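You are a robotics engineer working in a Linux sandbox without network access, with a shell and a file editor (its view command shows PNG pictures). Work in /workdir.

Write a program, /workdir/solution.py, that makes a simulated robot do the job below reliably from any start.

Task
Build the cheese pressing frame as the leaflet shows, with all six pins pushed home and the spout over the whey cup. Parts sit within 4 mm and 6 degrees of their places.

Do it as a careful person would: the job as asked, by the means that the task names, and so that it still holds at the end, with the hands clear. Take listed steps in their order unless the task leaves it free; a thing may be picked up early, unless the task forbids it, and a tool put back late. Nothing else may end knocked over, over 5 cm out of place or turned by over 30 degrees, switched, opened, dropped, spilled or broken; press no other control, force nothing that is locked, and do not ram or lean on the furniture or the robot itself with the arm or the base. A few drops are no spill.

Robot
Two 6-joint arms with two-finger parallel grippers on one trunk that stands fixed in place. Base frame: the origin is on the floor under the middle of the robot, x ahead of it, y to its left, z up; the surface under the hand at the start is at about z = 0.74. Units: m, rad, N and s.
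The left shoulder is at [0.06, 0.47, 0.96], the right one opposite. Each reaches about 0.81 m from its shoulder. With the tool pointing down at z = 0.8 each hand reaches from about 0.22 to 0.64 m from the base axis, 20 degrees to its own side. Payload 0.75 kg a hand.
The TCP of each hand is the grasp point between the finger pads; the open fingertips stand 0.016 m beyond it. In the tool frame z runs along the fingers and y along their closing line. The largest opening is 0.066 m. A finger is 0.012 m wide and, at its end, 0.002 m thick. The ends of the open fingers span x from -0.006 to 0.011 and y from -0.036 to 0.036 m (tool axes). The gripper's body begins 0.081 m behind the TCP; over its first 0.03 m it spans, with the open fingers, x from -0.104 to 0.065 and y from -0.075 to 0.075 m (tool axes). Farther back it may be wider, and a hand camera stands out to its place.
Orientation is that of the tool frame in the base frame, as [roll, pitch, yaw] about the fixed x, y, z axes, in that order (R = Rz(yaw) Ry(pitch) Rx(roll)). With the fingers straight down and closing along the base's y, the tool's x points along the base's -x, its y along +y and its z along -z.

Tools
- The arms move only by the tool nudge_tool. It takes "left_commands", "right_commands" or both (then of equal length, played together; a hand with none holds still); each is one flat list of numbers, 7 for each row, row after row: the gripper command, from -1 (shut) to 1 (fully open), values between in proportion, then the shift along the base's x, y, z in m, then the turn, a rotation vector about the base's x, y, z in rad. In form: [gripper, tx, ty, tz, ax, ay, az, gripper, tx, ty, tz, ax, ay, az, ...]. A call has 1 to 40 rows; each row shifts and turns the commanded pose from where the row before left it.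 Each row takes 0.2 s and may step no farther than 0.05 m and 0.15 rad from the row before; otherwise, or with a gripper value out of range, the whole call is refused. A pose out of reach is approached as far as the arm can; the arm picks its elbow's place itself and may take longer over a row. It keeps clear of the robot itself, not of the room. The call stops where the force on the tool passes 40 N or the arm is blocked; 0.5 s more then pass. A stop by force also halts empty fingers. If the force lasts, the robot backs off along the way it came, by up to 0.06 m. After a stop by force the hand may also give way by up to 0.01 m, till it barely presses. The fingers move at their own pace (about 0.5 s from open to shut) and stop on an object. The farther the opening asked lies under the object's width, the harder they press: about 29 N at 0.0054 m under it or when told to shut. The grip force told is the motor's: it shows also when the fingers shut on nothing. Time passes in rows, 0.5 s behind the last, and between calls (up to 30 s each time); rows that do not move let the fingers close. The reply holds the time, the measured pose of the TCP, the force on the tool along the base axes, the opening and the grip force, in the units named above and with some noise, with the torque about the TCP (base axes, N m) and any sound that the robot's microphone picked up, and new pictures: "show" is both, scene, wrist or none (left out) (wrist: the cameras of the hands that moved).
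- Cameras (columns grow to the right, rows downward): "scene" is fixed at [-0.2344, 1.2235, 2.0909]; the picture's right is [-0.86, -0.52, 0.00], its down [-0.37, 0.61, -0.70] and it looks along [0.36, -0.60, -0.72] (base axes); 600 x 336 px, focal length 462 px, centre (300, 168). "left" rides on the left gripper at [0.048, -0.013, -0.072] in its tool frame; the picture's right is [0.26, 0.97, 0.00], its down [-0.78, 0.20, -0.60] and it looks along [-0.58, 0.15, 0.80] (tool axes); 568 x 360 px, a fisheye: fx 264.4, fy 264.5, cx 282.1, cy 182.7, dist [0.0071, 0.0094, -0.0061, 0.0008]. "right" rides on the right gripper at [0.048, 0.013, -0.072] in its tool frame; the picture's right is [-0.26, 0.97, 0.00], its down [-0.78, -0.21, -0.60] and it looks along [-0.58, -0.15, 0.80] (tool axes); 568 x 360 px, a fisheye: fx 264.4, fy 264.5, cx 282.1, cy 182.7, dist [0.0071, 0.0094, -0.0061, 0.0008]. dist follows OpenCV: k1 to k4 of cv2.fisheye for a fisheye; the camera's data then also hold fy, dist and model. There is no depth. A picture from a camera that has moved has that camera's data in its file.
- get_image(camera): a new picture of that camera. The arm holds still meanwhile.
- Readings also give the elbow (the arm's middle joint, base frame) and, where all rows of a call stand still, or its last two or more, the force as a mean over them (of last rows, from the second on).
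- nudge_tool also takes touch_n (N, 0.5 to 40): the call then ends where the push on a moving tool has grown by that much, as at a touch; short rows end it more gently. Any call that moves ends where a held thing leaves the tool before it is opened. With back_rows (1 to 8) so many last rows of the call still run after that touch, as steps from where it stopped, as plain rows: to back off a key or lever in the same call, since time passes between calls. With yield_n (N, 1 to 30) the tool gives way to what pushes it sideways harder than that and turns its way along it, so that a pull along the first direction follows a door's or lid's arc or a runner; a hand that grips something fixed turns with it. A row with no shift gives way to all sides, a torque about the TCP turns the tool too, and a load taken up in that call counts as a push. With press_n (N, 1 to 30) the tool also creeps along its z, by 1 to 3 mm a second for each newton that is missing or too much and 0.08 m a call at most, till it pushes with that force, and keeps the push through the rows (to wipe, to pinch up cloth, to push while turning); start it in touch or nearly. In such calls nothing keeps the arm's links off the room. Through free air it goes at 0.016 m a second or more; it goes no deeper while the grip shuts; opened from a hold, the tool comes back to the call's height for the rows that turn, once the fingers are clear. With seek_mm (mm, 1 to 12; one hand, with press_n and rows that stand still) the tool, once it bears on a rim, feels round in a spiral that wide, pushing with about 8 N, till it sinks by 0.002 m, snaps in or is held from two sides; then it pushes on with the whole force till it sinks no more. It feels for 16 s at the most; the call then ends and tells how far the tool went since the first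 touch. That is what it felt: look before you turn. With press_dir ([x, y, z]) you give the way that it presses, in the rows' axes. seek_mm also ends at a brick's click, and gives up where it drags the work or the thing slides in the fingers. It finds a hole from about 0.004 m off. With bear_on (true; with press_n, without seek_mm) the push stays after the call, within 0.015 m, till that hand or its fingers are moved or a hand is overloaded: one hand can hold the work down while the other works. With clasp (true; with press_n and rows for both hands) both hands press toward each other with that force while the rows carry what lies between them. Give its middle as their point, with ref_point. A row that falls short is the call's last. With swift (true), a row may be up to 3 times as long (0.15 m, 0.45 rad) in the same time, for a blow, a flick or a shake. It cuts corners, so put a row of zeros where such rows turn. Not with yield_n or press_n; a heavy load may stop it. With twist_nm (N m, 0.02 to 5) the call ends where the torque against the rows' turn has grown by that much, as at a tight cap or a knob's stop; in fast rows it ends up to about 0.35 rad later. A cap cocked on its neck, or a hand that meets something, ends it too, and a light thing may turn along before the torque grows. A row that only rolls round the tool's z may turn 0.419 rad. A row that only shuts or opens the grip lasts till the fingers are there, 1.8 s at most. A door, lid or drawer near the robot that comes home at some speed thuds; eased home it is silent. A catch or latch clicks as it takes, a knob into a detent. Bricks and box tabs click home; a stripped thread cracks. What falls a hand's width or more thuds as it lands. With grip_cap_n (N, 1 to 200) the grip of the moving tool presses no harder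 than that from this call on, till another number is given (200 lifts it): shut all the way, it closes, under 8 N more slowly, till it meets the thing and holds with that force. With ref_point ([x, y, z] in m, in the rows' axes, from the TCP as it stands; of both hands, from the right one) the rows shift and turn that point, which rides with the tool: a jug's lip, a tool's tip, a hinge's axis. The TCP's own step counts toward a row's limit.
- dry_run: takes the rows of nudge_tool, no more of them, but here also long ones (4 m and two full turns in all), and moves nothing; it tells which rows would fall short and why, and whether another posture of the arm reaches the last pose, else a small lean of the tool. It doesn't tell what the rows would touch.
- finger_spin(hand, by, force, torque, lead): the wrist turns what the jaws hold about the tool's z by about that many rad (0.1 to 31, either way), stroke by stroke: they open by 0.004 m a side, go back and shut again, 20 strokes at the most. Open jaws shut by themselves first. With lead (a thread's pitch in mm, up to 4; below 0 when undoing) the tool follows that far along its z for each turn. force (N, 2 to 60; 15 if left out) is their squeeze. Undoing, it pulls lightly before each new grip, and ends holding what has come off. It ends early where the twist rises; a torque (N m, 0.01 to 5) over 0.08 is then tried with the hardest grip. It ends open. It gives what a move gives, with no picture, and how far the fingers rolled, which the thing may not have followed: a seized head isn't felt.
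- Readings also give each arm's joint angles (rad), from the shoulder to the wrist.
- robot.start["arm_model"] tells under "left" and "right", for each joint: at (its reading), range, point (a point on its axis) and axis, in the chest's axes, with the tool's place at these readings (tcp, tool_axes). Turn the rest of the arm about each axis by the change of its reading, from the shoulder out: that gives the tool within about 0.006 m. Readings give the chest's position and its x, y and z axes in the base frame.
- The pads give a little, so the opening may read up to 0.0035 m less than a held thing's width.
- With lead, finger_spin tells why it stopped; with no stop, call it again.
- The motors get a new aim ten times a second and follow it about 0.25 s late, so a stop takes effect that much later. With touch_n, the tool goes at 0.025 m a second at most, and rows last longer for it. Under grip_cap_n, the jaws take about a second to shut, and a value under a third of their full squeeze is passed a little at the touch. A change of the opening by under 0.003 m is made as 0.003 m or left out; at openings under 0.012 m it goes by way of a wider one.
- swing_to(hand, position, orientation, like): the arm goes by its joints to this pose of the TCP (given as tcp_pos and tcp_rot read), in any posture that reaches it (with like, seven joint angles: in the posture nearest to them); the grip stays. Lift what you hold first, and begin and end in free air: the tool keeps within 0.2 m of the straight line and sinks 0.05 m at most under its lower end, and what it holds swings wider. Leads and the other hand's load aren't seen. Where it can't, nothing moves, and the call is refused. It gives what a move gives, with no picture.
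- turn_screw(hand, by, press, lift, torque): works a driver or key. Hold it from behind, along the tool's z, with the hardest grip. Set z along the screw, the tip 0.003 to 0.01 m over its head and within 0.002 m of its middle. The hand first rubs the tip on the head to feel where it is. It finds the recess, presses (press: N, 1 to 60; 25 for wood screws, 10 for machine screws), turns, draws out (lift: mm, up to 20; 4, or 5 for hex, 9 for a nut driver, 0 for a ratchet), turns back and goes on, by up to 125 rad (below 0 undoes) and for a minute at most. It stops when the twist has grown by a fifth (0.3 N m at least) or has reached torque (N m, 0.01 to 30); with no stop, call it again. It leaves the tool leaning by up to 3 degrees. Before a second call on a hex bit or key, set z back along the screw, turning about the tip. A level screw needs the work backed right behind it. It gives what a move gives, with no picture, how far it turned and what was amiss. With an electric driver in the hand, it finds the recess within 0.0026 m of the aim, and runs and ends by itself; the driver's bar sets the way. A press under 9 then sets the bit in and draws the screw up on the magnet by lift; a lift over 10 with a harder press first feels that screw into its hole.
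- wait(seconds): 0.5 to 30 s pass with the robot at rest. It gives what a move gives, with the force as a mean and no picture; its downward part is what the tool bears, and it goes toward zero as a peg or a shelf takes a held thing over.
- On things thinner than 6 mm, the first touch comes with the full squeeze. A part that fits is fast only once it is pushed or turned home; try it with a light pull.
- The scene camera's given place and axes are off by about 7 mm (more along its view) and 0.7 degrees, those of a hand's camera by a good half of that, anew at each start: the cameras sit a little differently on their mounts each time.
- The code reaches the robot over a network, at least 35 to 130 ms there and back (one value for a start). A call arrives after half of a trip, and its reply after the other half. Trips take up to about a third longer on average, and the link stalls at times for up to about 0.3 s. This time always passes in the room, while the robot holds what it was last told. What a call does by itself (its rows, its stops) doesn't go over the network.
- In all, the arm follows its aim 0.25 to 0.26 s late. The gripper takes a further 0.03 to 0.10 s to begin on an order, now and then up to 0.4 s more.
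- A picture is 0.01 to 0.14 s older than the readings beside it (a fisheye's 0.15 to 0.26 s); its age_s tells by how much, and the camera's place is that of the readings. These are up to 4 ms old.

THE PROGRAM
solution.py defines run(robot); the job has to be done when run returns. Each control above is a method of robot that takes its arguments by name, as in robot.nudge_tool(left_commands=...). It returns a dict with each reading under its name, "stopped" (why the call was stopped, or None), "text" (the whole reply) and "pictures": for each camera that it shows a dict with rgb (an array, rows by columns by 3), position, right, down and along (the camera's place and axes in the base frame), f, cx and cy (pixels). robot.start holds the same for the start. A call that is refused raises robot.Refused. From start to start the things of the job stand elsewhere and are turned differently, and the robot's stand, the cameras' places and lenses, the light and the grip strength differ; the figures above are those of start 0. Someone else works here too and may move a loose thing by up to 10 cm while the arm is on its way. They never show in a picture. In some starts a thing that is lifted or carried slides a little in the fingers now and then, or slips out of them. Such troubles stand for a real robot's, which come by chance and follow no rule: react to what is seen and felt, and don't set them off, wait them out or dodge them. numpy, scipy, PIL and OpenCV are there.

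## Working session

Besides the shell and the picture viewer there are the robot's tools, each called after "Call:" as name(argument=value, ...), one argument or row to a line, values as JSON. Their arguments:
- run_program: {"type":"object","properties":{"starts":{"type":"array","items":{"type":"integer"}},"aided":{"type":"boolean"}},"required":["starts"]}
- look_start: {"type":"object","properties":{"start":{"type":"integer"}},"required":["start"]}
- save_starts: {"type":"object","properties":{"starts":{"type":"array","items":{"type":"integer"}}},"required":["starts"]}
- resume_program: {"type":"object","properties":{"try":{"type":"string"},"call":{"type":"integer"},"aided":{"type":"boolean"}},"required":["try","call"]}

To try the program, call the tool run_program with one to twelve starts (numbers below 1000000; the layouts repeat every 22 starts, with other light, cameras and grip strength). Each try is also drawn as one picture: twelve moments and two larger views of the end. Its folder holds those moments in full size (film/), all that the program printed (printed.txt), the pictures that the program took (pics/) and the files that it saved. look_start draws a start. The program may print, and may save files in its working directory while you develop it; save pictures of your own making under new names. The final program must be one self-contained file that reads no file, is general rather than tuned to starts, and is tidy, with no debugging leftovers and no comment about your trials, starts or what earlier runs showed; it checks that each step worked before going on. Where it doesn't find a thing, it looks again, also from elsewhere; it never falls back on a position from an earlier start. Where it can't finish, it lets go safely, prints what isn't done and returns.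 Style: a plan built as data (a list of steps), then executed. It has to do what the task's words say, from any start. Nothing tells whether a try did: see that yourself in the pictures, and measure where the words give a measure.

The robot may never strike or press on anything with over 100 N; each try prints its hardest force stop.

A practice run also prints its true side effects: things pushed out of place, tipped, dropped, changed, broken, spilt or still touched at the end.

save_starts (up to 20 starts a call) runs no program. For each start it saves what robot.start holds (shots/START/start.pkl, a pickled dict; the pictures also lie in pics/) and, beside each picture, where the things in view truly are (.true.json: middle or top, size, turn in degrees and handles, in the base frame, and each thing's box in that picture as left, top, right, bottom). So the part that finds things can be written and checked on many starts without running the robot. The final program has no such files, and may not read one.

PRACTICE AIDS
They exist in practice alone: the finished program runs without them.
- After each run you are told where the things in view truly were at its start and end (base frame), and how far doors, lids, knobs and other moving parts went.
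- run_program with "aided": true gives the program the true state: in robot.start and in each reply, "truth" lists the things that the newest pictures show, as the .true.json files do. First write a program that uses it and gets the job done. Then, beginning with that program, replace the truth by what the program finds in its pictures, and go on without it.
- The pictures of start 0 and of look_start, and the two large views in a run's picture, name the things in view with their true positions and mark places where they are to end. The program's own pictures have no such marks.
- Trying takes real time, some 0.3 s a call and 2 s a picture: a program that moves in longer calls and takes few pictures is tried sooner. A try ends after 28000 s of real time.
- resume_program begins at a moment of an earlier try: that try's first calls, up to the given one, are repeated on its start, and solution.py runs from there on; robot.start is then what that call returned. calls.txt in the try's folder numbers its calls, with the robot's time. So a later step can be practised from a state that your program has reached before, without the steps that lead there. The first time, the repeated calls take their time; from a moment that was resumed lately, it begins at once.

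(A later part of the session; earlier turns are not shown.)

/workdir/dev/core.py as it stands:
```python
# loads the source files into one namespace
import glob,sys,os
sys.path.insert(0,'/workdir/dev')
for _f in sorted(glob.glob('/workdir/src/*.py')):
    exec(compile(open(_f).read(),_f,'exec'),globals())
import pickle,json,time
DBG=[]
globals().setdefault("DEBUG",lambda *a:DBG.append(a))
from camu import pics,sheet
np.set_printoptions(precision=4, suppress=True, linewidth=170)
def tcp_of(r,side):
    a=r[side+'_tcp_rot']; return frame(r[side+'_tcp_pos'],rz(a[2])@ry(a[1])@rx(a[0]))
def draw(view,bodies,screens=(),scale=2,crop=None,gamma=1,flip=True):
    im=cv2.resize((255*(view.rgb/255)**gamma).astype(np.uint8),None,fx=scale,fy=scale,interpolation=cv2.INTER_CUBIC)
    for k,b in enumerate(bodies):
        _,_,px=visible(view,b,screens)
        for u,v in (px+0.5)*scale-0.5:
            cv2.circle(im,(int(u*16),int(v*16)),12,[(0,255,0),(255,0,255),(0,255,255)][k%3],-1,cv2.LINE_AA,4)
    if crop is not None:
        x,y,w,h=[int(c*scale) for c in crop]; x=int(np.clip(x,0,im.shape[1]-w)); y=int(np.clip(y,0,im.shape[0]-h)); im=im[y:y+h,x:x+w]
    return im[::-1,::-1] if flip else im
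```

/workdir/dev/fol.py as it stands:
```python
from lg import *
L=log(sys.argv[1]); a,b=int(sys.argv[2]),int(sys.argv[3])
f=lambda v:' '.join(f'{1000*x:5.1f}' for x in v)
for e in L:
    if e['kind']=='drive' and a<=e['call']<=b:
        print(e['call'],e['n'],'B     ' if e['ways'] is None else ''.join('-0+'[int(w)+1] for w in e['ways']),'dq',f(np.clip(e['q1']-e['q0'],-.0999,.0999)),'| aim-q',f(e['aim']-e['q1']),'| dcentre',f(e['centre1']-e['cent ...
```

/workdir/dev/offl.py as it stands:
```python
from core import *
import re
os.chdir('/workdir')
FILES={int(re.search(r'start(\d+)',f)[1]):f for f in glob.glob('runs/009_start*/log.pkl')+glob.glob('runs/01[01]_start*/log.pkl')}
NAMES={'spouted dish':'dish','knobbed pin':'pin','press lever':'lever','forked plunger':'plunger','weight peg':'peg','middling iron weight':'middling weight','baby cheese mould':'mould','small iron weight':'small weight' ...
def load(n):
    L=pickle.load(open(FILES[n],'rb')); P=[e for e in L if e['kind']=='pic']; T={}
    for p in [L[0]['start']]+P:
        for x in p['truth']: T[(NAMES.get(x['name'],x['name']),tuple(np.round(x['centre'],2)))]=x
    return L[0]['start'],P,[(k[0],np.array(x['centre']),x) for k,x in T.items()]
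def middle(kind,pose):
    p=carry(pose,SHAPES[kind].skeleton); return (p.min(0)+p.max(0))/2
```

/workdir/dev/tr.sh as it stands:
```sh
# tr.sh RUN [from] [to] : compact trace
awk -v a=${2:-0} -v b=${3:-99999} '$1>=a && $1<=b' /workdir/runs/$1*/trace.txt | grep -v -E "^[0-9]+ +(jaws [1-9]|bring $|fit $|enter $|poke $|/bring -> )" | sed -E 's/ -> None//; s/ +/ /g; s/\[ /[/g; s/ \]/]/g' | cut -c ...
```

```bash
cd /workdir && bash dev/tr.sh 030 370 600 | grep -v -E "jaws 0|/take|/enter|/fit" | cut -c1-125
```

```text
370 ==== STEP right bar pin call 370
370 next_move pin -> move pin 0.9 
370 take pin right c0.0+0.4 w16 gap36 z[21 0 -98] x[-98 0 -21] at[-12 0 12] True
376 look r 9 dtool [-0.3 0.6 0.2]
378 glide err[0.3 0.6 1. 0.1 0. -0.6]
379 look r 5 dtool [0.1 -0.1 -0.3]
380 glide err[1.4 -0.5 -0.4 0.2 -0.3 0.2]
381 steer err[0.1 0. 0.5 0.3 -0.3 0.3]
382 steer err[-0.3 -0.7 0.3 0.3 -0.2 0.4]
385 glide err[-0.2 1.7 7.4 0.1 0.2 -0.2]
386 look r 10 held:True dtool [-0.8 0.6 1.] dheld [-0.4 0.3 -0.7 -0.1 -1. -0.7]
388 look r 17 held:True dtool [0. 0.6 0.3] dheld [0.2 0. -0.5 0. -0.1 0.2]
389 glide err[-1.7 -3.5 -9.7 -1.3 0.3 -0.1]
390 look r 17 held:True dtool [-0.3 0.1 -0.2] dheld [0. 0.1 0. -0. 0.2 -0.2]
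391 steer err[-0.2 -0.1 -0.8 -1.6 0.7 0.4]
392 steer err[-0.9 0.4 0. -1.6 0.5 0.4]
393 steer err[-0.1 -0.5 0.2 -1.7 0.5 0.4]
394 push 0.4N err[2.3 1.1 5.3 0.9 -0.4 -0.1]
395 push 0.4N err[2.7 -0.5 2.1 0.3 -0.2 0.1]
395 slide 32.0m -> 29.2m 
396 push 0.4N err[0.2 0.5 1.2 0.5 0.1 0.]
397 push 0.4N err[1.2 -0.5 0.9 0.1 -0.1 0.]
398 push 0.4N err[-2.7 1. 1.1 0.3 0.2 0.2]
399 push 1.0N err[-2.7 1.4 1.4 0.3 0.2 0.1]
400 push 2.6N err[-2.6 1.3 1.2 0.1 0.2 0.1]
401 push 5.1N err[-2. 2.6 1.1 0.5 -0. 0.2]
402 push 9.2N err[-1. 2.6 1.6 0.6 -0.2 0.5]
402 slide -1.0m -> 0.0m 
405 glide err[0.2 0. 8.3 1. -0.5 0.]
406 look r 13 dtool [0.4 0.9 -0.4]
406 review -> False off[-8.1 0.1 -0.1] rot[0. -0.8 -2.5] h8.1
406 next_move pin -> move pin 0.2 
406 take pin right c0.0+0.0 w16 gap36 z[50 0 -87] x[-87 0 -50] at[-16 0 12] False
409 look r 12 dtool [-0.2 0.9 0.1]
411 glide err[-1.3 -1.3 -9.5 -1.1 0.6 -0.]
412 look r 13 dtool [-0.5 0.2 -0.3]
413 glide err[-0.4 -0.9 -2.3 -0. 0.2 0.1]
414 steer err[-0.3 -0. 0.5 -0.2 0.2 0.1]
415 steer err[0.1 -0.1 0.5 -0.5 0.3 -0.1]
418 look r 13 held:True dtool [-1. -0.1 -0.9] dheld [-1.8 0.3 -0.4 -0.1 -0.7 -0.1]
419 push 0.4N err[-1.2 1.9 4.4 0.8 -0. 0.1]
420 push 4.0N err[1.6 -0.9 2.4 0.2 -0.2 -0.2]
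420 slide -1.0m -> -2.7m 
423 glide err[-0. -0.5 8. 0.6 -0.3 -0.3]
424 look r 10 dtool [-0.9 -0.3 0.1]
427 look r 11 dtool [-0.7 0.1 -0.3]
429 look r 12 dtool [-0.7 -0.4 -0.2]
429 review -> True off[-2.9 0.2 -0.1] rot[-0. -1.2 0.7] h3.0
429 ==== STEP left bar pin call 429
429 next_move pin -> move pin 2.3 
429 take pin left c0.5+1.1 w16 gap36 z[0 0 -100] x[-100 0 0] at[-10 0 12] True
434 look l 11 dtool [0.8 0.4 0.8]
436 glide err[1.8 2.3 0.7 -0. 0. 0.4]
437 look l 9 dtool [0.2 0.3 0.1]
438 glide err[-1.5 -1.2 -0.3 0.1 -0.1 -0.4]
439 steer err[-1.2 2.3 -1.8 -0. -0.1 -0.8]
440 steer err[0. 0.1 1.2 0.1 -0.2 -0.9]
443 glide err[0.9 -3.4 8. -1. -0.1 0.2]
444 look l 8 held:True dtool [-0.2 0.5 0.4] dheld [-0.2 -0.3 -1.7 0. 0.6 1.2]
446 look l 14 -pin held:True dtool [0.3 0.6 0.6] dheld [-0. 0.1 -0.4 0. -0.7 -0.6]
447 glide err[0.1 0. -8.1 0.6 0.8 -0.]
448 look l 13 -pin held:True dtool [0.1 0.7 -0.3] dheld [-0.1 0. 0. 0. -0.2 -0.1]
449 steer err[-0.3 0.1 -0.3 0.5 0.7 0.2]
450 steer err[-0.6 0.2 0.3 0.5 0.7 0.2]
451 steer err[0.6 -0.3 -0.6 0.5 0.7 0.2]
452 push 0.4N err[1.9 -0.1 0.3 -0. -0.3 0.]
453 push 0.4N err[0.3 0.3 0.3 -0. -0.3 -0.1]
453 slide 32.0m -> 31.6m 
454 push 0.4N err[0.5 -0. 0.2 -0. -0.3 0.]
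455 push 0.4N err[1. 0.3 -0. 0. -0.3 -0.]
456 push 0.4N err[0.6 -0.6 -0.1 0. -0.4 0.1]
457 push 4.0N err[1.2 1. 0.4 -0.2 -0.2 0.1]
457 slide -1.0m -> -2.2m 
460 glide err[0.8 -0.8 8. -0.7 -0.9 0.1]
461 look l 14 -pin dtool [-0.4 0.7 0.4]
464 look l 14 dtool [-0.4 0.6 0.4]
466 look l 12 dtool [-0.2 0.5 0.8]
466 review -> False off[-5.5 0.3 -0.2] rot[-0. -1.3 0.7] h5.5
466 next_move pin -> move pin 0.1 
466 take pin left c0.0+0.0 w16 gap36 z[50 0 -87] x[-87 0 -50] at[-16 0 12] False
468 look l 13 dtool [-0.5 0.6 0.6]
470 glide err[-1.6 2.6 -11.1 1.3 0.8 0.2]
471 look l 13 dtool [0.1 0.8 0.1]
472 glide err[0.6 -0.7 9.7 -0.9 -0.7 0.1]
473 steer err[-1.7 0.6 -1.1 -2.3 -1.3 -0.3]
474 steer err[-1. 1.6 -8.7 -1.9 -1. -0.3]
477 look l 12 held:True dtool [-0.4 0.7 -0.2] dheld [-0.6 -0.3 0.4 0.3 -0.9 0.7]
478 push 4.0N err[-0.5 0.2 0.4 -0.4 -0. 0.2]
478 slide -1.0m -> -0.5m 
481 glide err[-0.3 -0.9 7.4 -0.5 -0.4 0.1]
482 look l 14 dtool [-0. 0.7 0.2]
482 review -> False off[-6.2 0.6 0.1] rot[-0. -0.9 -0.6] h6.2
482 next_move pin -> move pin 0.1 
482 take pin left c0.0+0.0 w16 gap36 z[50 0 -87] x[-87 0 -50] at[-16 0 12] False
485 look l 13 dtool [-0.6 0.5 0.3]
487 glide err[-1.4 1.1 -8.7 0.9 0.8 0.]
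488 look l 12 dtool [0.1 0.4 0.]
489 glide err[0.2 0.9 -0.8 0.2 -0. -0.1]
490 steer err[-0.6 0.6 -0.5 0.1 -0.1 -0.2]
491 steer err[-0.6 0.1 -0. 0.6 0. -0.3]
494 look l 12 held:True dtool [-0.4 0.2 -0.2] dheld [-0.7 -0.3 0.2 0.1 -1. 0.2]
495 push 4.0N err[-0.1 0.3 0.9 -0.3 -0. 0.]
495 slide -1.0m -> -0.9m 
498 glide err[-0. -1.4 8.8 -0.8 -0.8 -0.]
499 look l 12 dtool [-0.4 0.7 0.2]
499 review -> True off[-3. 0. 0.2] rot[-0. -0.8 -0.4] h3.0
499 ==== STEP plunger call 499
499 next_move plunger -> move plunger 0.4 
499 take plunger left c0.0+0.2 w19 gap39 z[0 87 -50] x[0 50 87] at[0 -11 111] True
503 look l 5 dtool [-0. 0.2 0.1]
505 glide err[-1.2 1.4 0.7 0.4 0.4 0.3]
506 look l 4 dtool [0. 0.5 -0.1]
507 glide err[-0.2 1. 0.3 0.2 -0.1 -0.1]
508 steer err[0.3 0.6 0.3 0.2 -0.1 -0.]
509 steer err[-0.4 0.9 1. 0.1 -0.2 -0.1]
512 glide err[0.8 -0.6 2.9 -0.3 -0.3 -0.1]
513 look l 4 held:True dtool [-0.5 0.4 -0.5] dheld [0.7 2.2 1. -0.8 0.8 -0.9]
516 look l 13 held:True dtool [-0.5 0.3 0.2] dheld [-0.5 -0.3 -1.7 0.1 -0.6 0.1]
517 glide err[-0.2 0.9 0.8 -0.4 0.3 -0.1]
518 look l 15 held:True dtool [0. 0.5 0.] dheld [0.2 0.1 -0. 0.1 0.1 -0.1]
519 steer err[0.8 -0.3 1.1 -0.4 0.3 0.]
520 steer err[0.6 0.2 0. -0.2 0.6 0.]
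521 steer err[0.1 -0.2 0.2 -0. 0.9 0.]
522 push 0.4N err[-0.4 -0.1 -3.2 0.1 0. 0.2]
522 slide 48.3m -> 45.1m 
523 push 0.4N err[-0. 0.9 -1. 0.4 -0. 0.5]
524 push 0.4N err[-0.7 0.9 -1.9 0.5 0. 0.2]
525 push 1.5N err[0.1 1.1 1.3 -0. 0.2 0.9]
525 slide -1.0m -> 0.3m 
528 glide err[-0.8 -0.8 12.4 -0.6 -0.9 0.5]
529 look l 17 dtool [-0.1 0.1 0.1]
529 review -> True off[0.2 2.1 0.8] rot[-1.8 -0.1 0.7] h0.9
529 ==== STEP lever call 529
529 next_move lever -> move lever 0.2 
529 take lever left c0.0+0.2 w11 gap31 z[0 -37 -93] x[0 -93 37] at[0 -39 18] True
531 look l 4 dtool [0. 0.4 0.4]
533 glide err[-0.8 0.9 -0.6 -0. 0.1 0.2]
534 look l 2 dtool [-0.1 0.2 0.3]
535 glide err[0.4 -0.3 -0.1 0.1 -0. -0.1]
536 steer err[-0.9 -0.1 -0.1 0.2 0.1 -0.2]
537 steer err[0.5 0.3 -0.3 0.1 -0. -0.2]
540 glide err[0.5 0.8 5.6 0.3 -0.1 0.1]
541 look l 3 held:True dtool [-0. 0.3 -0.1] dheld [0.1 0.2 -0.2 0.5 -0.1 0.1]
543 look l 8 held:True dtool [-0.3 0.2 0.8] dheld [0.1 -0.2 -0.7 0.1 -0.9 0.3]
544 glide err[-0.1 1.3 8.4 -1. -0.6 0.6]
545 look l 8 held:True dtool [-0.2 0.2 0.2] dheld [0.1 -0. -0.2 -0. -0.1 0.]
546 steer err[-0.1 0.7 -0.3 -1.1 -0.8 0.8]
547 steer err[-0.9 0.5 -1.4 -1.2 -1. 0.7]
548 steer err[-0.1 1.3 -0.2 -1.6 -1.4 0.8]
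549 steer err[-0.2 0.2 -0.3 -1.8 -1.5 0.8]
550 push 0.4N err[-0. -0.2 -4.7 0.6 0.4 0.1]
550 slide 17.6m -> 13.7m 
551 push 1.5N err[-0.8 0.1 -5.6 0.4 0.3 -0.4]
551 slide -1.0m -> -6.0m 
554 glide err[1.1 -1. 5.4 -0.5 -0.6 -0.2]
555 look l 13 dtool [0. 0.3 0.4]
558 look l 15 dtool [-0.7 0.6 0.2]
558 review -> False off[-0.4 -2. -5.] rot[9.4 0.9 -0.3] h7.6
558 next_move lever -> move lever 0.2 
558 take lever right c0.0+0.1 w11 gap31 z[0 50 -87] x[0 87 50] at[0 -34 17] True
562 look r 10 dtool [-0.8 -0.2 -0.6]
564 glide err[0.6 -1. -0.6 -0.3 0.2 -0.4]
565 look r 9 dtool [-0.4 -1. -0.8]
566 glide err[-0.1 -0.1 0.3 0.2 0. 0.1]
567 steer err[0.5 -0.3 0. 0.2 -0. 0.2]
568 steer err[0.2 0.2 -0.1 0.2 -0.1 0.3]
571 glide err[-0.3 -1.2 8.1 0.1 -0.5 -0.]
572 look r 9 held:True dtool [-0.5 -0.5 -0.5] dheld [-0.5 0. 0.3 -0.3 -0.5 -0.1]
574 look r 8 held:True dtool [-0.3 -0.7 -0.4] dheld [0.2 -0. -0.1 0. 0.3 0.]
575 glide err[1.6 -0.1 11.6 0.8 -0.9 -0.3]
576 look r 9 held:True dtool [-0.6 -0.6 -0.4] dheld [-0.2 -0. 0.3 0. -0.3 -0.]
577 steer err[-0.5 0.4 0.2 0.6 -1. -0.7]
578 steer err[0.3 -0.2 1.6 0.9 -1.3 -0.7]
579 steer err[-1.2 0.3 0.5 1. -1.4 -0.7]
580 steer err[-1.3 0.9 0.6 1.2 -1.6 -0.4]
581 steer err[0.5 0.3 0.7 1.4 -1.7 -0.4]
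582 push 0.4N err[0.6 0.9 4.8 0.6 -0.2 -0.3]
583 push 2.5N err[0.3 -0.2 -3.3 -0.2 0.5 0.1]
584 push 1.0N err[0.5 -0.8 -0.5 -0.3 0.1 0.1]
584 slide 17.6m -> 16.7m 
585 push 1.5N err[0.7 1.4 0.1 0.4 0.1 -0.1]
585 slide -1.0m -> -0.4m 
588 glide err[-0.3 -0.4 0.5 -0.1 0.3 0.2]
589 look r 8 dtool [-0.6 0.1 -0.6]
589 review -> False off[-0.5 2.9 -7.2] rot[7.3 -0.2 -0.] h2.6
589 next_move lever -> move lever 0.2 
589 take lever right c0.0+0.2 w11 gap31 z[0 50 -87] x[0 87 50] at[0 -53 17] True
592 look r 12 dtool [-0.7 0.1 -0.6]
594 glide err[0.1 -1.2 -10. -0.7 0.6 -0.]
595 look r 9 dtool [-0.3 -0.7 -0.4]
596 glide err[0.6 -0.4 -0.6 -0. 0.3 0.]
597 steer err[-0.3 -0.2 0.5 -0.1 0.2 -0.]
598 steer err[0.5 -0.2 -0.5 -0.1 0.2 -0.]
```

View /workdir/runs/030_start33/film.png

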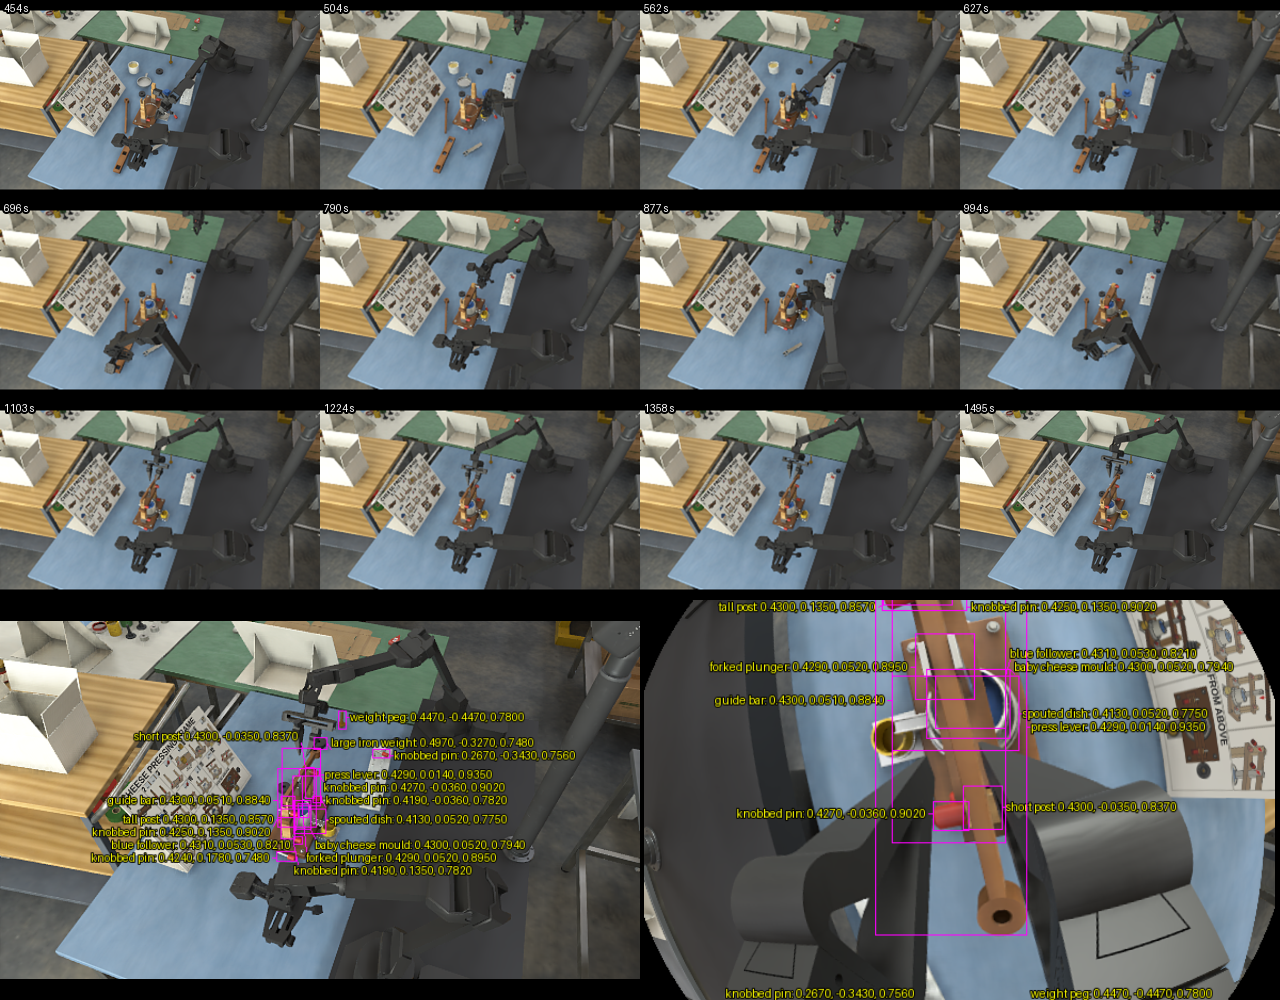

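```bash
cd /workdir && python dev/fol.py 030 374 412 | cut -c1-160; python dev/lg.py 030 406 412 424 429 461 466 471 499 f=pin:0,0,0 w=120,90 s=2.5 c=4 raw
```

```text
374 53 ++---+ dq  99.9  99.9 -99.9 -99.9 -72.5  99.9 | aim-q  -5.1   2.0 -22.0  10.0  -3.5  -2.2 | dcentre -16.1 -17.1 -13.1  24.2   9.2 -13.4
378 6 -+++-- dq -28.6  14.8  53.9  17.9 -86.0  -3.3 | aim-q  -8.9  -0.7  -0.3  16.6 -10.5 -15.3 | dcentre   1.0  -2.7   9.0  -2.6  -7.0  -6.8
380 3 -++--- dq  -2.2   7.6  24.1 -11.7 -36.1 -10.6 | aim-q  -7.5   1.7  -6.7  12.3  -2.5 -14.3 | dcentre   1.4   2.4  -6.5   4.5   8.0   1.0
381 2 0++--0 dq  -0.0   5.6   9.9  -0.0 -17.9   0.0 | aim-q  -6.3   5.2 -10.7  11.4   0.7 -10.1 | dcentre   0.0   3.5  -4.0  -0.9   3.2   0.0
382 2 -++--0 dq  -1.8   4.8   8.6   0.2 -12.5  -0.3 | aim-q  -7.1   7.9 -15.0  10.3   1.2 -10.0 | dcentre   0.4   2.6  -4.4  -1.2   0.5   0.0
385 6 0--++- dq  -0.3 -49.0 -18.8   8.6  66.1 -12.0 | aim-q  -4.5 -34.5 -12.3  13.0  -7.5 -11.6 | dcentre   0.0   5.5  15.5  -5.9 -20.5   2.7
387 16 --++-- dq -99.9 -99.9  99.9  22.6 -99.9 -99.9 | aim-q  -4.1 -20.5 -14.7   5.8  11.0  -9.3 | dcentre   3.0  12.6 -13.3  -7.4  30.7   2.3
389 4 -+--+- dq  -6.5  42.8 -26.8 -24.8  35.6  -5.4 | aim-q  -5.6  14.8 -40.4   3.1  24.1 -13.9 | dcentre  -1.5 -10.9 -13.1   6.0   1.3  -4.6
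391 2 -+-0+- dq  -9.1  17.6 -45.2   2.9  33.0 -19.9 | aim-q  -5.1   9.1 -31.6   3.7  14.3  -8.7 | dcentre   0.5  -5.7   8.7   0.0  -9.7   5.2
392 2 -+-0+- dq  -3.2   6.8 -23.3  -1.8  13.9  -6.7 | aim-q  -7.4  10.0 -34.0   7.2  17.1 -11.1 | dcentre  -2.3   0.9  -2.3   0.0   2.7  -2.5
393 2 -+-0+- dq  -6.7   7.4 -23.7   0.2  16.1  -9.2 | aim-q  -6.9  10.1 -33.2   8.5  14.9 -11.4 | dcentre   0.4   0.2   0.8   0.0  -2.1  -0.3
394 2 B      dq -19.5 -12.1   6.7  11.0 -44.3  -5.1 | aim-q  -6.5 -28.0 -17.6   7.0   8.7 -10.3 | dcentre   0.0   0.0   0.0   0.0   0.0   0.0
395 2 B      dq  -6.5  12.1 -10.8  -1.5   7.3 -12.4 | aim-q  -5.2  12.9 -32.1   1.2  17.4  -4.4 | dcentre   0.0   0.0   0.0   0.0   0.0   0.0
396 2 B      dq -14.6  22.9 -38.1   8.6  13.8 -17.1 | aim-q  -8.2  13.1 -35.1   3.8  18.1  -8.3 | dcentre   0.0   0.0   0.0   0.0   0.0   0.0
397 2 B      dq -13.4  20.7 -35.3  -3.9  15.9 -16.1 | aim-q  -8.0  11.1 -33.2   1.8  14.4  -8.3 | dcentre   0.0   0.0   0.0   0.0   0.0   0.0
398 2 B      dq  -9.2  16.7 -31.4   8.8  11.7 -15.2 | aim-q -13.2  16.3 -41.5   4.0  17.5 -10.9 | dcentre   0.0   0.0   0.0   0.0   0.0   0.0
399 2 B      dq   0.1   2.5  -5.7   0.0   3.9  -0.1 | aim-q -18.9  14.4 -37.5  -5.7  12.7  -9.2 | dcentre   0.0   0.0   0.0   0.0   0.0   0.0
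400 2 B      dq   0.1   3.4  -5.4  -1.8   5.1   0.3 | aim-q -33.2  11.4 -34.4  -8.4   3.7 -11.4 | dcentre   0.0   0.0   0.0   0.0   0.0   0.0
401 2 B      dq  -0.2   0.2   0.5   0.0  -8.6  -0.1 | aim-q -55.6  11.9 -36.8 -15.6  -5.5 -13.1 | dcentre   0.0   0.0   0.0   0.0   0.0   0.0
402 2 B      dq  -7.2   8.2 -15.9  -0.1   2.0 -12.8 | aim-q -89.8  13.0 -42.5 -26.1  -0.1  -7.7 | dcentre   0.0   0.0   0.0   0.0   0.0   0.0
403 2 B      dq   2.1   0.1  -1.3   3.7   3.6   1.5 | aim-q  -6.6 -14.2 -25.7   3.6   5.3  -9.7 | dcentre   0.0   0.0   0.0   0.0   0.0   0.0
405 11 +--++- dq  16.8 -73.2 -93.9   6.6  99.9  -9.0 | aim-q  -0.6 -19.6 -38.3   7.6  21.3 -10.0 | dcentre   1.6  17.9  -4.4  -4.0   6.6   1.4
407 11 +-+--+ dq  99.9 -99.9  99.9 -99.9 -99.9  99.9 | aim-q  -0.4 -24.7  -9.7   5.2   4.5  -5.1 | dcentre   0.2  -6.5  15.2   8.9  -5.2  -1.6
411 8 -++--+ dq -31.7  58.7  52.4 -12.7 -94.0  38.8 | aim-q  -5.7   3.9  -8.9   3.6  -0.3  -3.3 | dcentre  -0.6 -17.2   0.5  -1.8  -4.9   1.8
```

View /workdir/v/a.png

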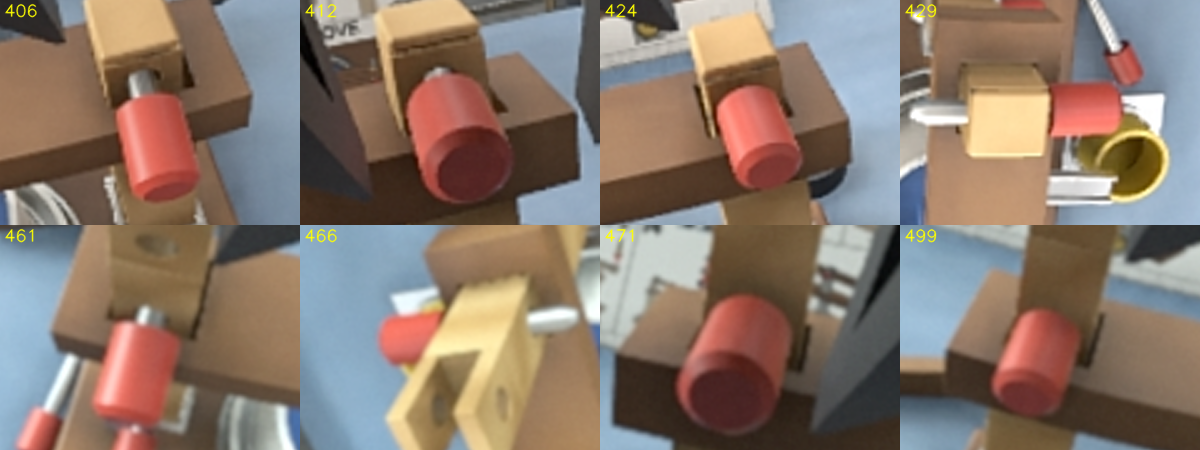

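```bash
cd /workdir && python dev/lg.py 030 390 448 418 477 both f=held:10,0,0 w=150,170 s=2 c=4
```

```text
(no output)
```

View /workdir/v/a.png

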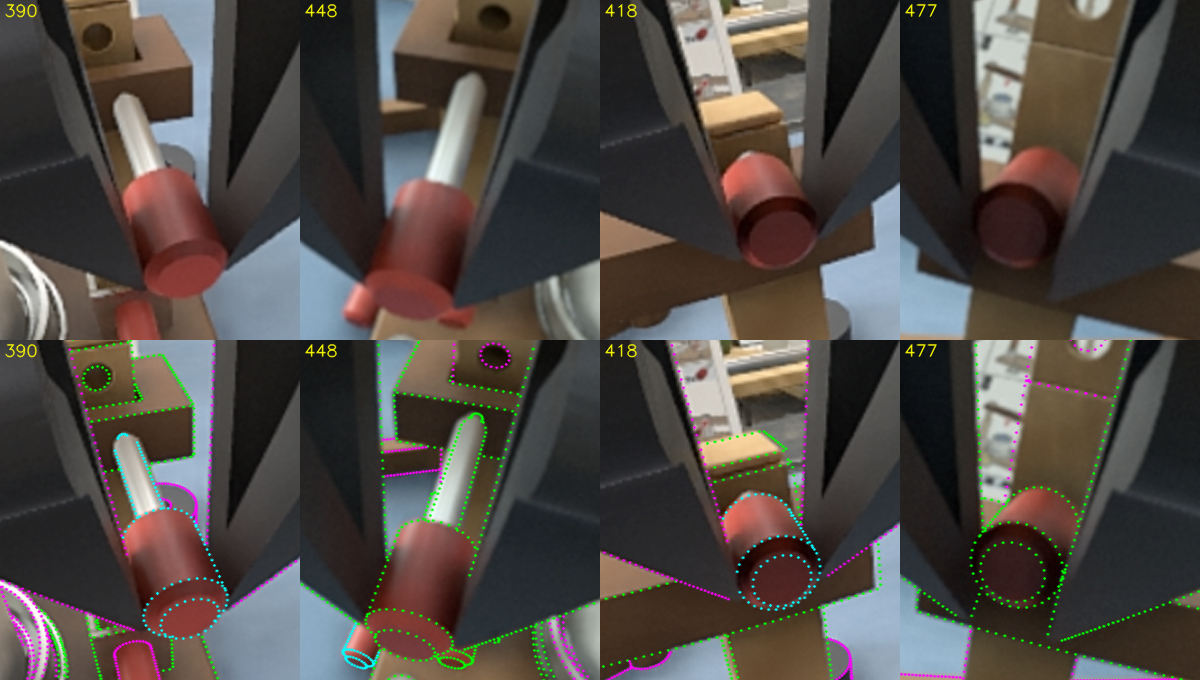

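```bash
cd /workdir && cat dev/plan0.py dev/par.sh dev/core.py | head -90
```

```text
from offl import *
def full(n):
    b,T=pickle.load(open(f'dev/bel{n}.pkl','rb')); b.table.beyond=[]; b.table.mark_edge()
    off=[(t.kind,min((middle(t.kind,t.pose)-x[1] for x in T if x[0]==t.kind),key=np.linalg.norm)) for t in b.things if any(x[0]==t.kind for x in T)]
    m=np.median([o for k,o in off],0)
    for k,c,x in T:
        if k in KINDS and b.missing(k) and all(np.linalg.norm(middle(k,t.pose)-c-m)>0.02 for t in b.of_kind(k)):
            yaw=np.radians(x['yaw']+90*(x['tilt']!=90))
            b.add(k,KINDS[k].at(*(c+m)[:2],yaw),spread(MM,DEG))
    for t in b.of_kind('pin'):
        t.pose[2,3]-=min(0,carry(t.pose,t.shape.skeleton)[:,2].min()-TABLE)
    return b
SEATS=[('short post',(0,-85,18.4),EZ,37),('tall post',(0,85,18.4),EZ,37),('pin',(-16.5,-85,40),-EX,40),('pin',(-16.5,85,40),-EX,40),('cup',(-96.7,0,1),EZ,6),('dish',(0,0,18.4),EZ,6),('mould',(0,0,22.4),EZ,16),('follower',(0,0,64.3),EZ,18),('guide bar',(0,0,133.2),EZ,80),('pin',(-10.6,-85,160.6),-EX,40),('pin',(-10.6,85,160.6),-EX,40),('plunger',(0,0,94.3),EZ,57),('lever',(0,0,187.5),EZ,26),('pin',(-10.6,85,199),-EX,40),('pin',(-9.7,0,198.3),-EX,40),('peg',(0,-150.2,193),EZ,15),('large weight',(0,-150.2,212),EZ,62),('middling weight',(0,-150.2,228),EZ,46),('small weight',(0,-150.2,244),EZ,30)]
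def tilt(g): return round(float(np.degrees(np.arccos(abs(g.tool[2,2])))))
if __name__=='__main__':
  for n in map(int,sys.argv[1:]):
    b=full(n); base=b.of_kind('base')[0]; out=[]; t0=time.time()
    for kind,at,way,depth in SEATS:
        things=[t for t in b.of_kind(kind) if not t.fitted]
        if not things: out.append(kind[:2]+'?'); continue
        seat=Berth(base.pose@frame(np.array(at)*MM),base.pose[:3,:3]@way,depth*MM,tuple(t for t in b.things if t.fitted or t is base))
        P=[Planner(b,t) for t in things]; fit_=P[0].fittings(seat)
        m=min((p.direct(fit_) for p in P),key=lambda m:m.cost)
        if m.cost>RELAY_COST+0.8:
            p=min(P,key=lambda p:min([h.cost+g.cost for s in p.picks for g,h in p.picks[s].items()],default=9)); m=min(m,p.relay(fit_),key=lambda m:m.cost)
        if m.pick is None: out.append(f"{kind[:3].upper()}:FAIL(p{sum(map(len,p.picks.values()))},f{sum(map(len,fit_.values()))})")
        else: out.append(f"{kind[:2]}{m.pick.side[0].upper()}{'>' if m.spot else ''}{m.cost:.1f}")
        m.thing.pose=seat.pose; m.thing.fitted=True
    print(n,' '.join(out),round(time.time()-t0),flush=True)
export OMP_NUM_THREADS=1 OPENBLAS_NUM_THREADS=1
(python $@ 22 23 24 25 26 27 28 29 30 31 > /tmp/o1 2>&1 &  python $@ 32 33 34 35 36 37 38 39 40 41 > /tmp/o2 2>&1; wait); cat /tmp/o1 /tmp/o2
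# loads the source files into one namespace
import glob,sys,os
sys.path.insert(0,'/workdir/dev')
for _f in sorted(glob.glob('/workdir/src/*.py')):
    exec(compile(open(_f).read(),_f,'exec'),globals())
import pickle,json,time
DBG=[]
globals().setdefault("DEBUG",lambda *a:DBG.append(a))
from camu import pics,sheet
np.set_printoptions(precision=4, suppress=True, linewidth=170)
def tcp_of(r,side):
    a=r[side+'_tcp_rot']; return frame(r[side+'_tcp_pos'],rz(a[2])@ry(a[1])@rx(a[0]))
def draw(view,bodies,screens=(),scale=2,crop=None,gamma=1,flip=True):
    im=cv2.resize((255*(view.rgb/255)**gamma).astype(np.uint8),None,fx=scale,fy=scale,interpolation=cv2.INTER_CUBIC)
    for k,b in enumerate(bodies):
        _,_,px=visible(view,b,screens)
        for u,v in (px+0.5)*scale-0.5:
            cv2.circle(im,(int(u*16),int(v*16)),12,[(0,255,0),(255,0,255),(0,255,255)][k%3],-1,cv2.LINE_AA,4)
    if crop is not None:
        x,y,w,h=[int(c*scale) for c in crop]; x=int(np.clip(x,0,im.shape[1]-w)); y=int(np.clip(y,0,im.shape[0]-h)); im=im[y:y+h,x:x+w]
    return im[::-1,::-1] if flip else im
```

```bash
cd /workdir && wc -l src/*.py dev/tail.py && cat src/m_plan.py
```

```text
   128 src/a_geom.py
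   151 src/b_shape.py
    40 src/c_hand.py
   234 src/d_view.py
   153 src/e_parts.py
    62 src/f_arm.py
   255 src/g_belief.py
   309 src/h_finder.py
   101 src/i_grips.py
   161 src/j_scene.py
   231 src/k_planner.py
   172 src/l_motion.py
    70 src/m_plan.py
   377 src/n_workshop.py
   117 dev/tail.py
  2561 total


# ---------------------------------------------------------------- the leaflet's steps

@dataclass
class Mouth:
    """An opening of a mate and the point of the part that goes into it, each in its own frame, and how deep (all in mm)."""
    mate: str
    at: tuple
    tip: tuple
    depth: float


@dataclass
class Step:
    """Fits a kind of part, from then on known by its name, into one or two mouths (the outer one first)."""
    name: str
    kind: str
    mouths: tuple
    way: tuple = (0, 0, 1)


def seat_step(kind, *mouths):
    return Step(kind, kind, mouths)


def pin_step(name, mate, hole):
    return Step(name, "pin", (Mouth(mate, hole, (40, 0, 0), 40),), (-1, 0, 0))


FOOT = (0, 0, 0)
PLAN = [
    seat_step("short post", Mouth("base", (0, -85, 56), FOOT, 36)),
    seat_step("tall post", Mouth("base", (0, 85, 56), FOOT, 36)),
    pin_step("right socket pin", "base", (-16.5, -85, 42)),
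    pin_step("left socket pin", "base", (-16.5, 85, 42)),
    seat_step("cup", Mouth("base", (-96.7, 0, 9), FOOT, 6)),
    seat_step("dish", Mouth("base", (0, 0, 26), FOOT, 6)),
    seat_step("mould", Mouth("dish", (0, 0, 8.2), FOOT, 4.2)),
    seat_step("follower", Mouth("mould", (0, 0, 59.9), FOOT, 18)),
    seat_step("guide bar", Mouth("tall post", (0, 0, 194.6), (0, 85, 0.2), 79.8), Mouth("short post", (0, 0, 154.8), (0, -85, 0.2), 40)),
    pin_step("right bar pin", "short post", (-10.6, 0, 142.2)),
    pin_step("left bar pin", "tall post", (-10.6, 0, 142.2)),
    seat_step("plunger", Mouth("guide bar", (0, 0, 17.6), FOOT, 56.3)),
    seat_step("lever", Mouth("plunger", (0, 0, 118.8), FOOT, 25.6), Mouth("tall post", (0, 0, 194.6), (0, 85, 0), 24.8)),
    pin_step("pivot pin", "tall post", (-10.6, 0, 180.6)),
    pin_step("plunger pin", "plunger", (-9.7, 0, 104)),
    seat_step("peg", Mouth("lever", (0, -150.2, 20.6), FOOT, 15.2)),
    seat_step("large weight", Mouth("peg", (0, 0, 80.5), FOOT, 61.5)),
    seat_step("middling weight", Mouth("peg", (0, 0, 80.5), FOOT, 45.5)),
    seat_step("small weight", Mouth("peg", (0, 0, 80.5), FOOT, 29.5)),
]


def seat_of(step, poses, mates=(), height=0.0, anchor=None):
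    """The berth of a step's part, given the poses of the parts before it by name.

    With a height it is that far out of its seat, and with an anchor exactly in line with that mouth.
    """
    rotation = poses[step.mouths[0].mate if len(step.mouths) == 1 else "base"][:3, :3]
    way, ends = np.array(step.way, float), []
    for mouth in step.mouths:
        inside = mouth.depth * MM - height
        ends.append(carry(poses[mouth.mate], np.array(mouth.at) * MM - way * max(inside, 0)) + rotation @ way * max(-inside, 0))
    ends, tips = np.array(ends), np.array([mouth.tip for mouth in step.mouths]) * MM
    if len(ends) > 1:
        rotation = turn(np.cross(unit(rotation @ (tips[1] - tips[0])), unit(ends[1] - ends[0]))) @ rotation
    origins = ends - tips @ rotation.T
    origin = origins[step.mouths.index(anchor)] if anchor else origins.mean(0)
    return Berth(frame(origin, rotation), rotation @ way, step.mouths[0].depth * MM, mates)
```

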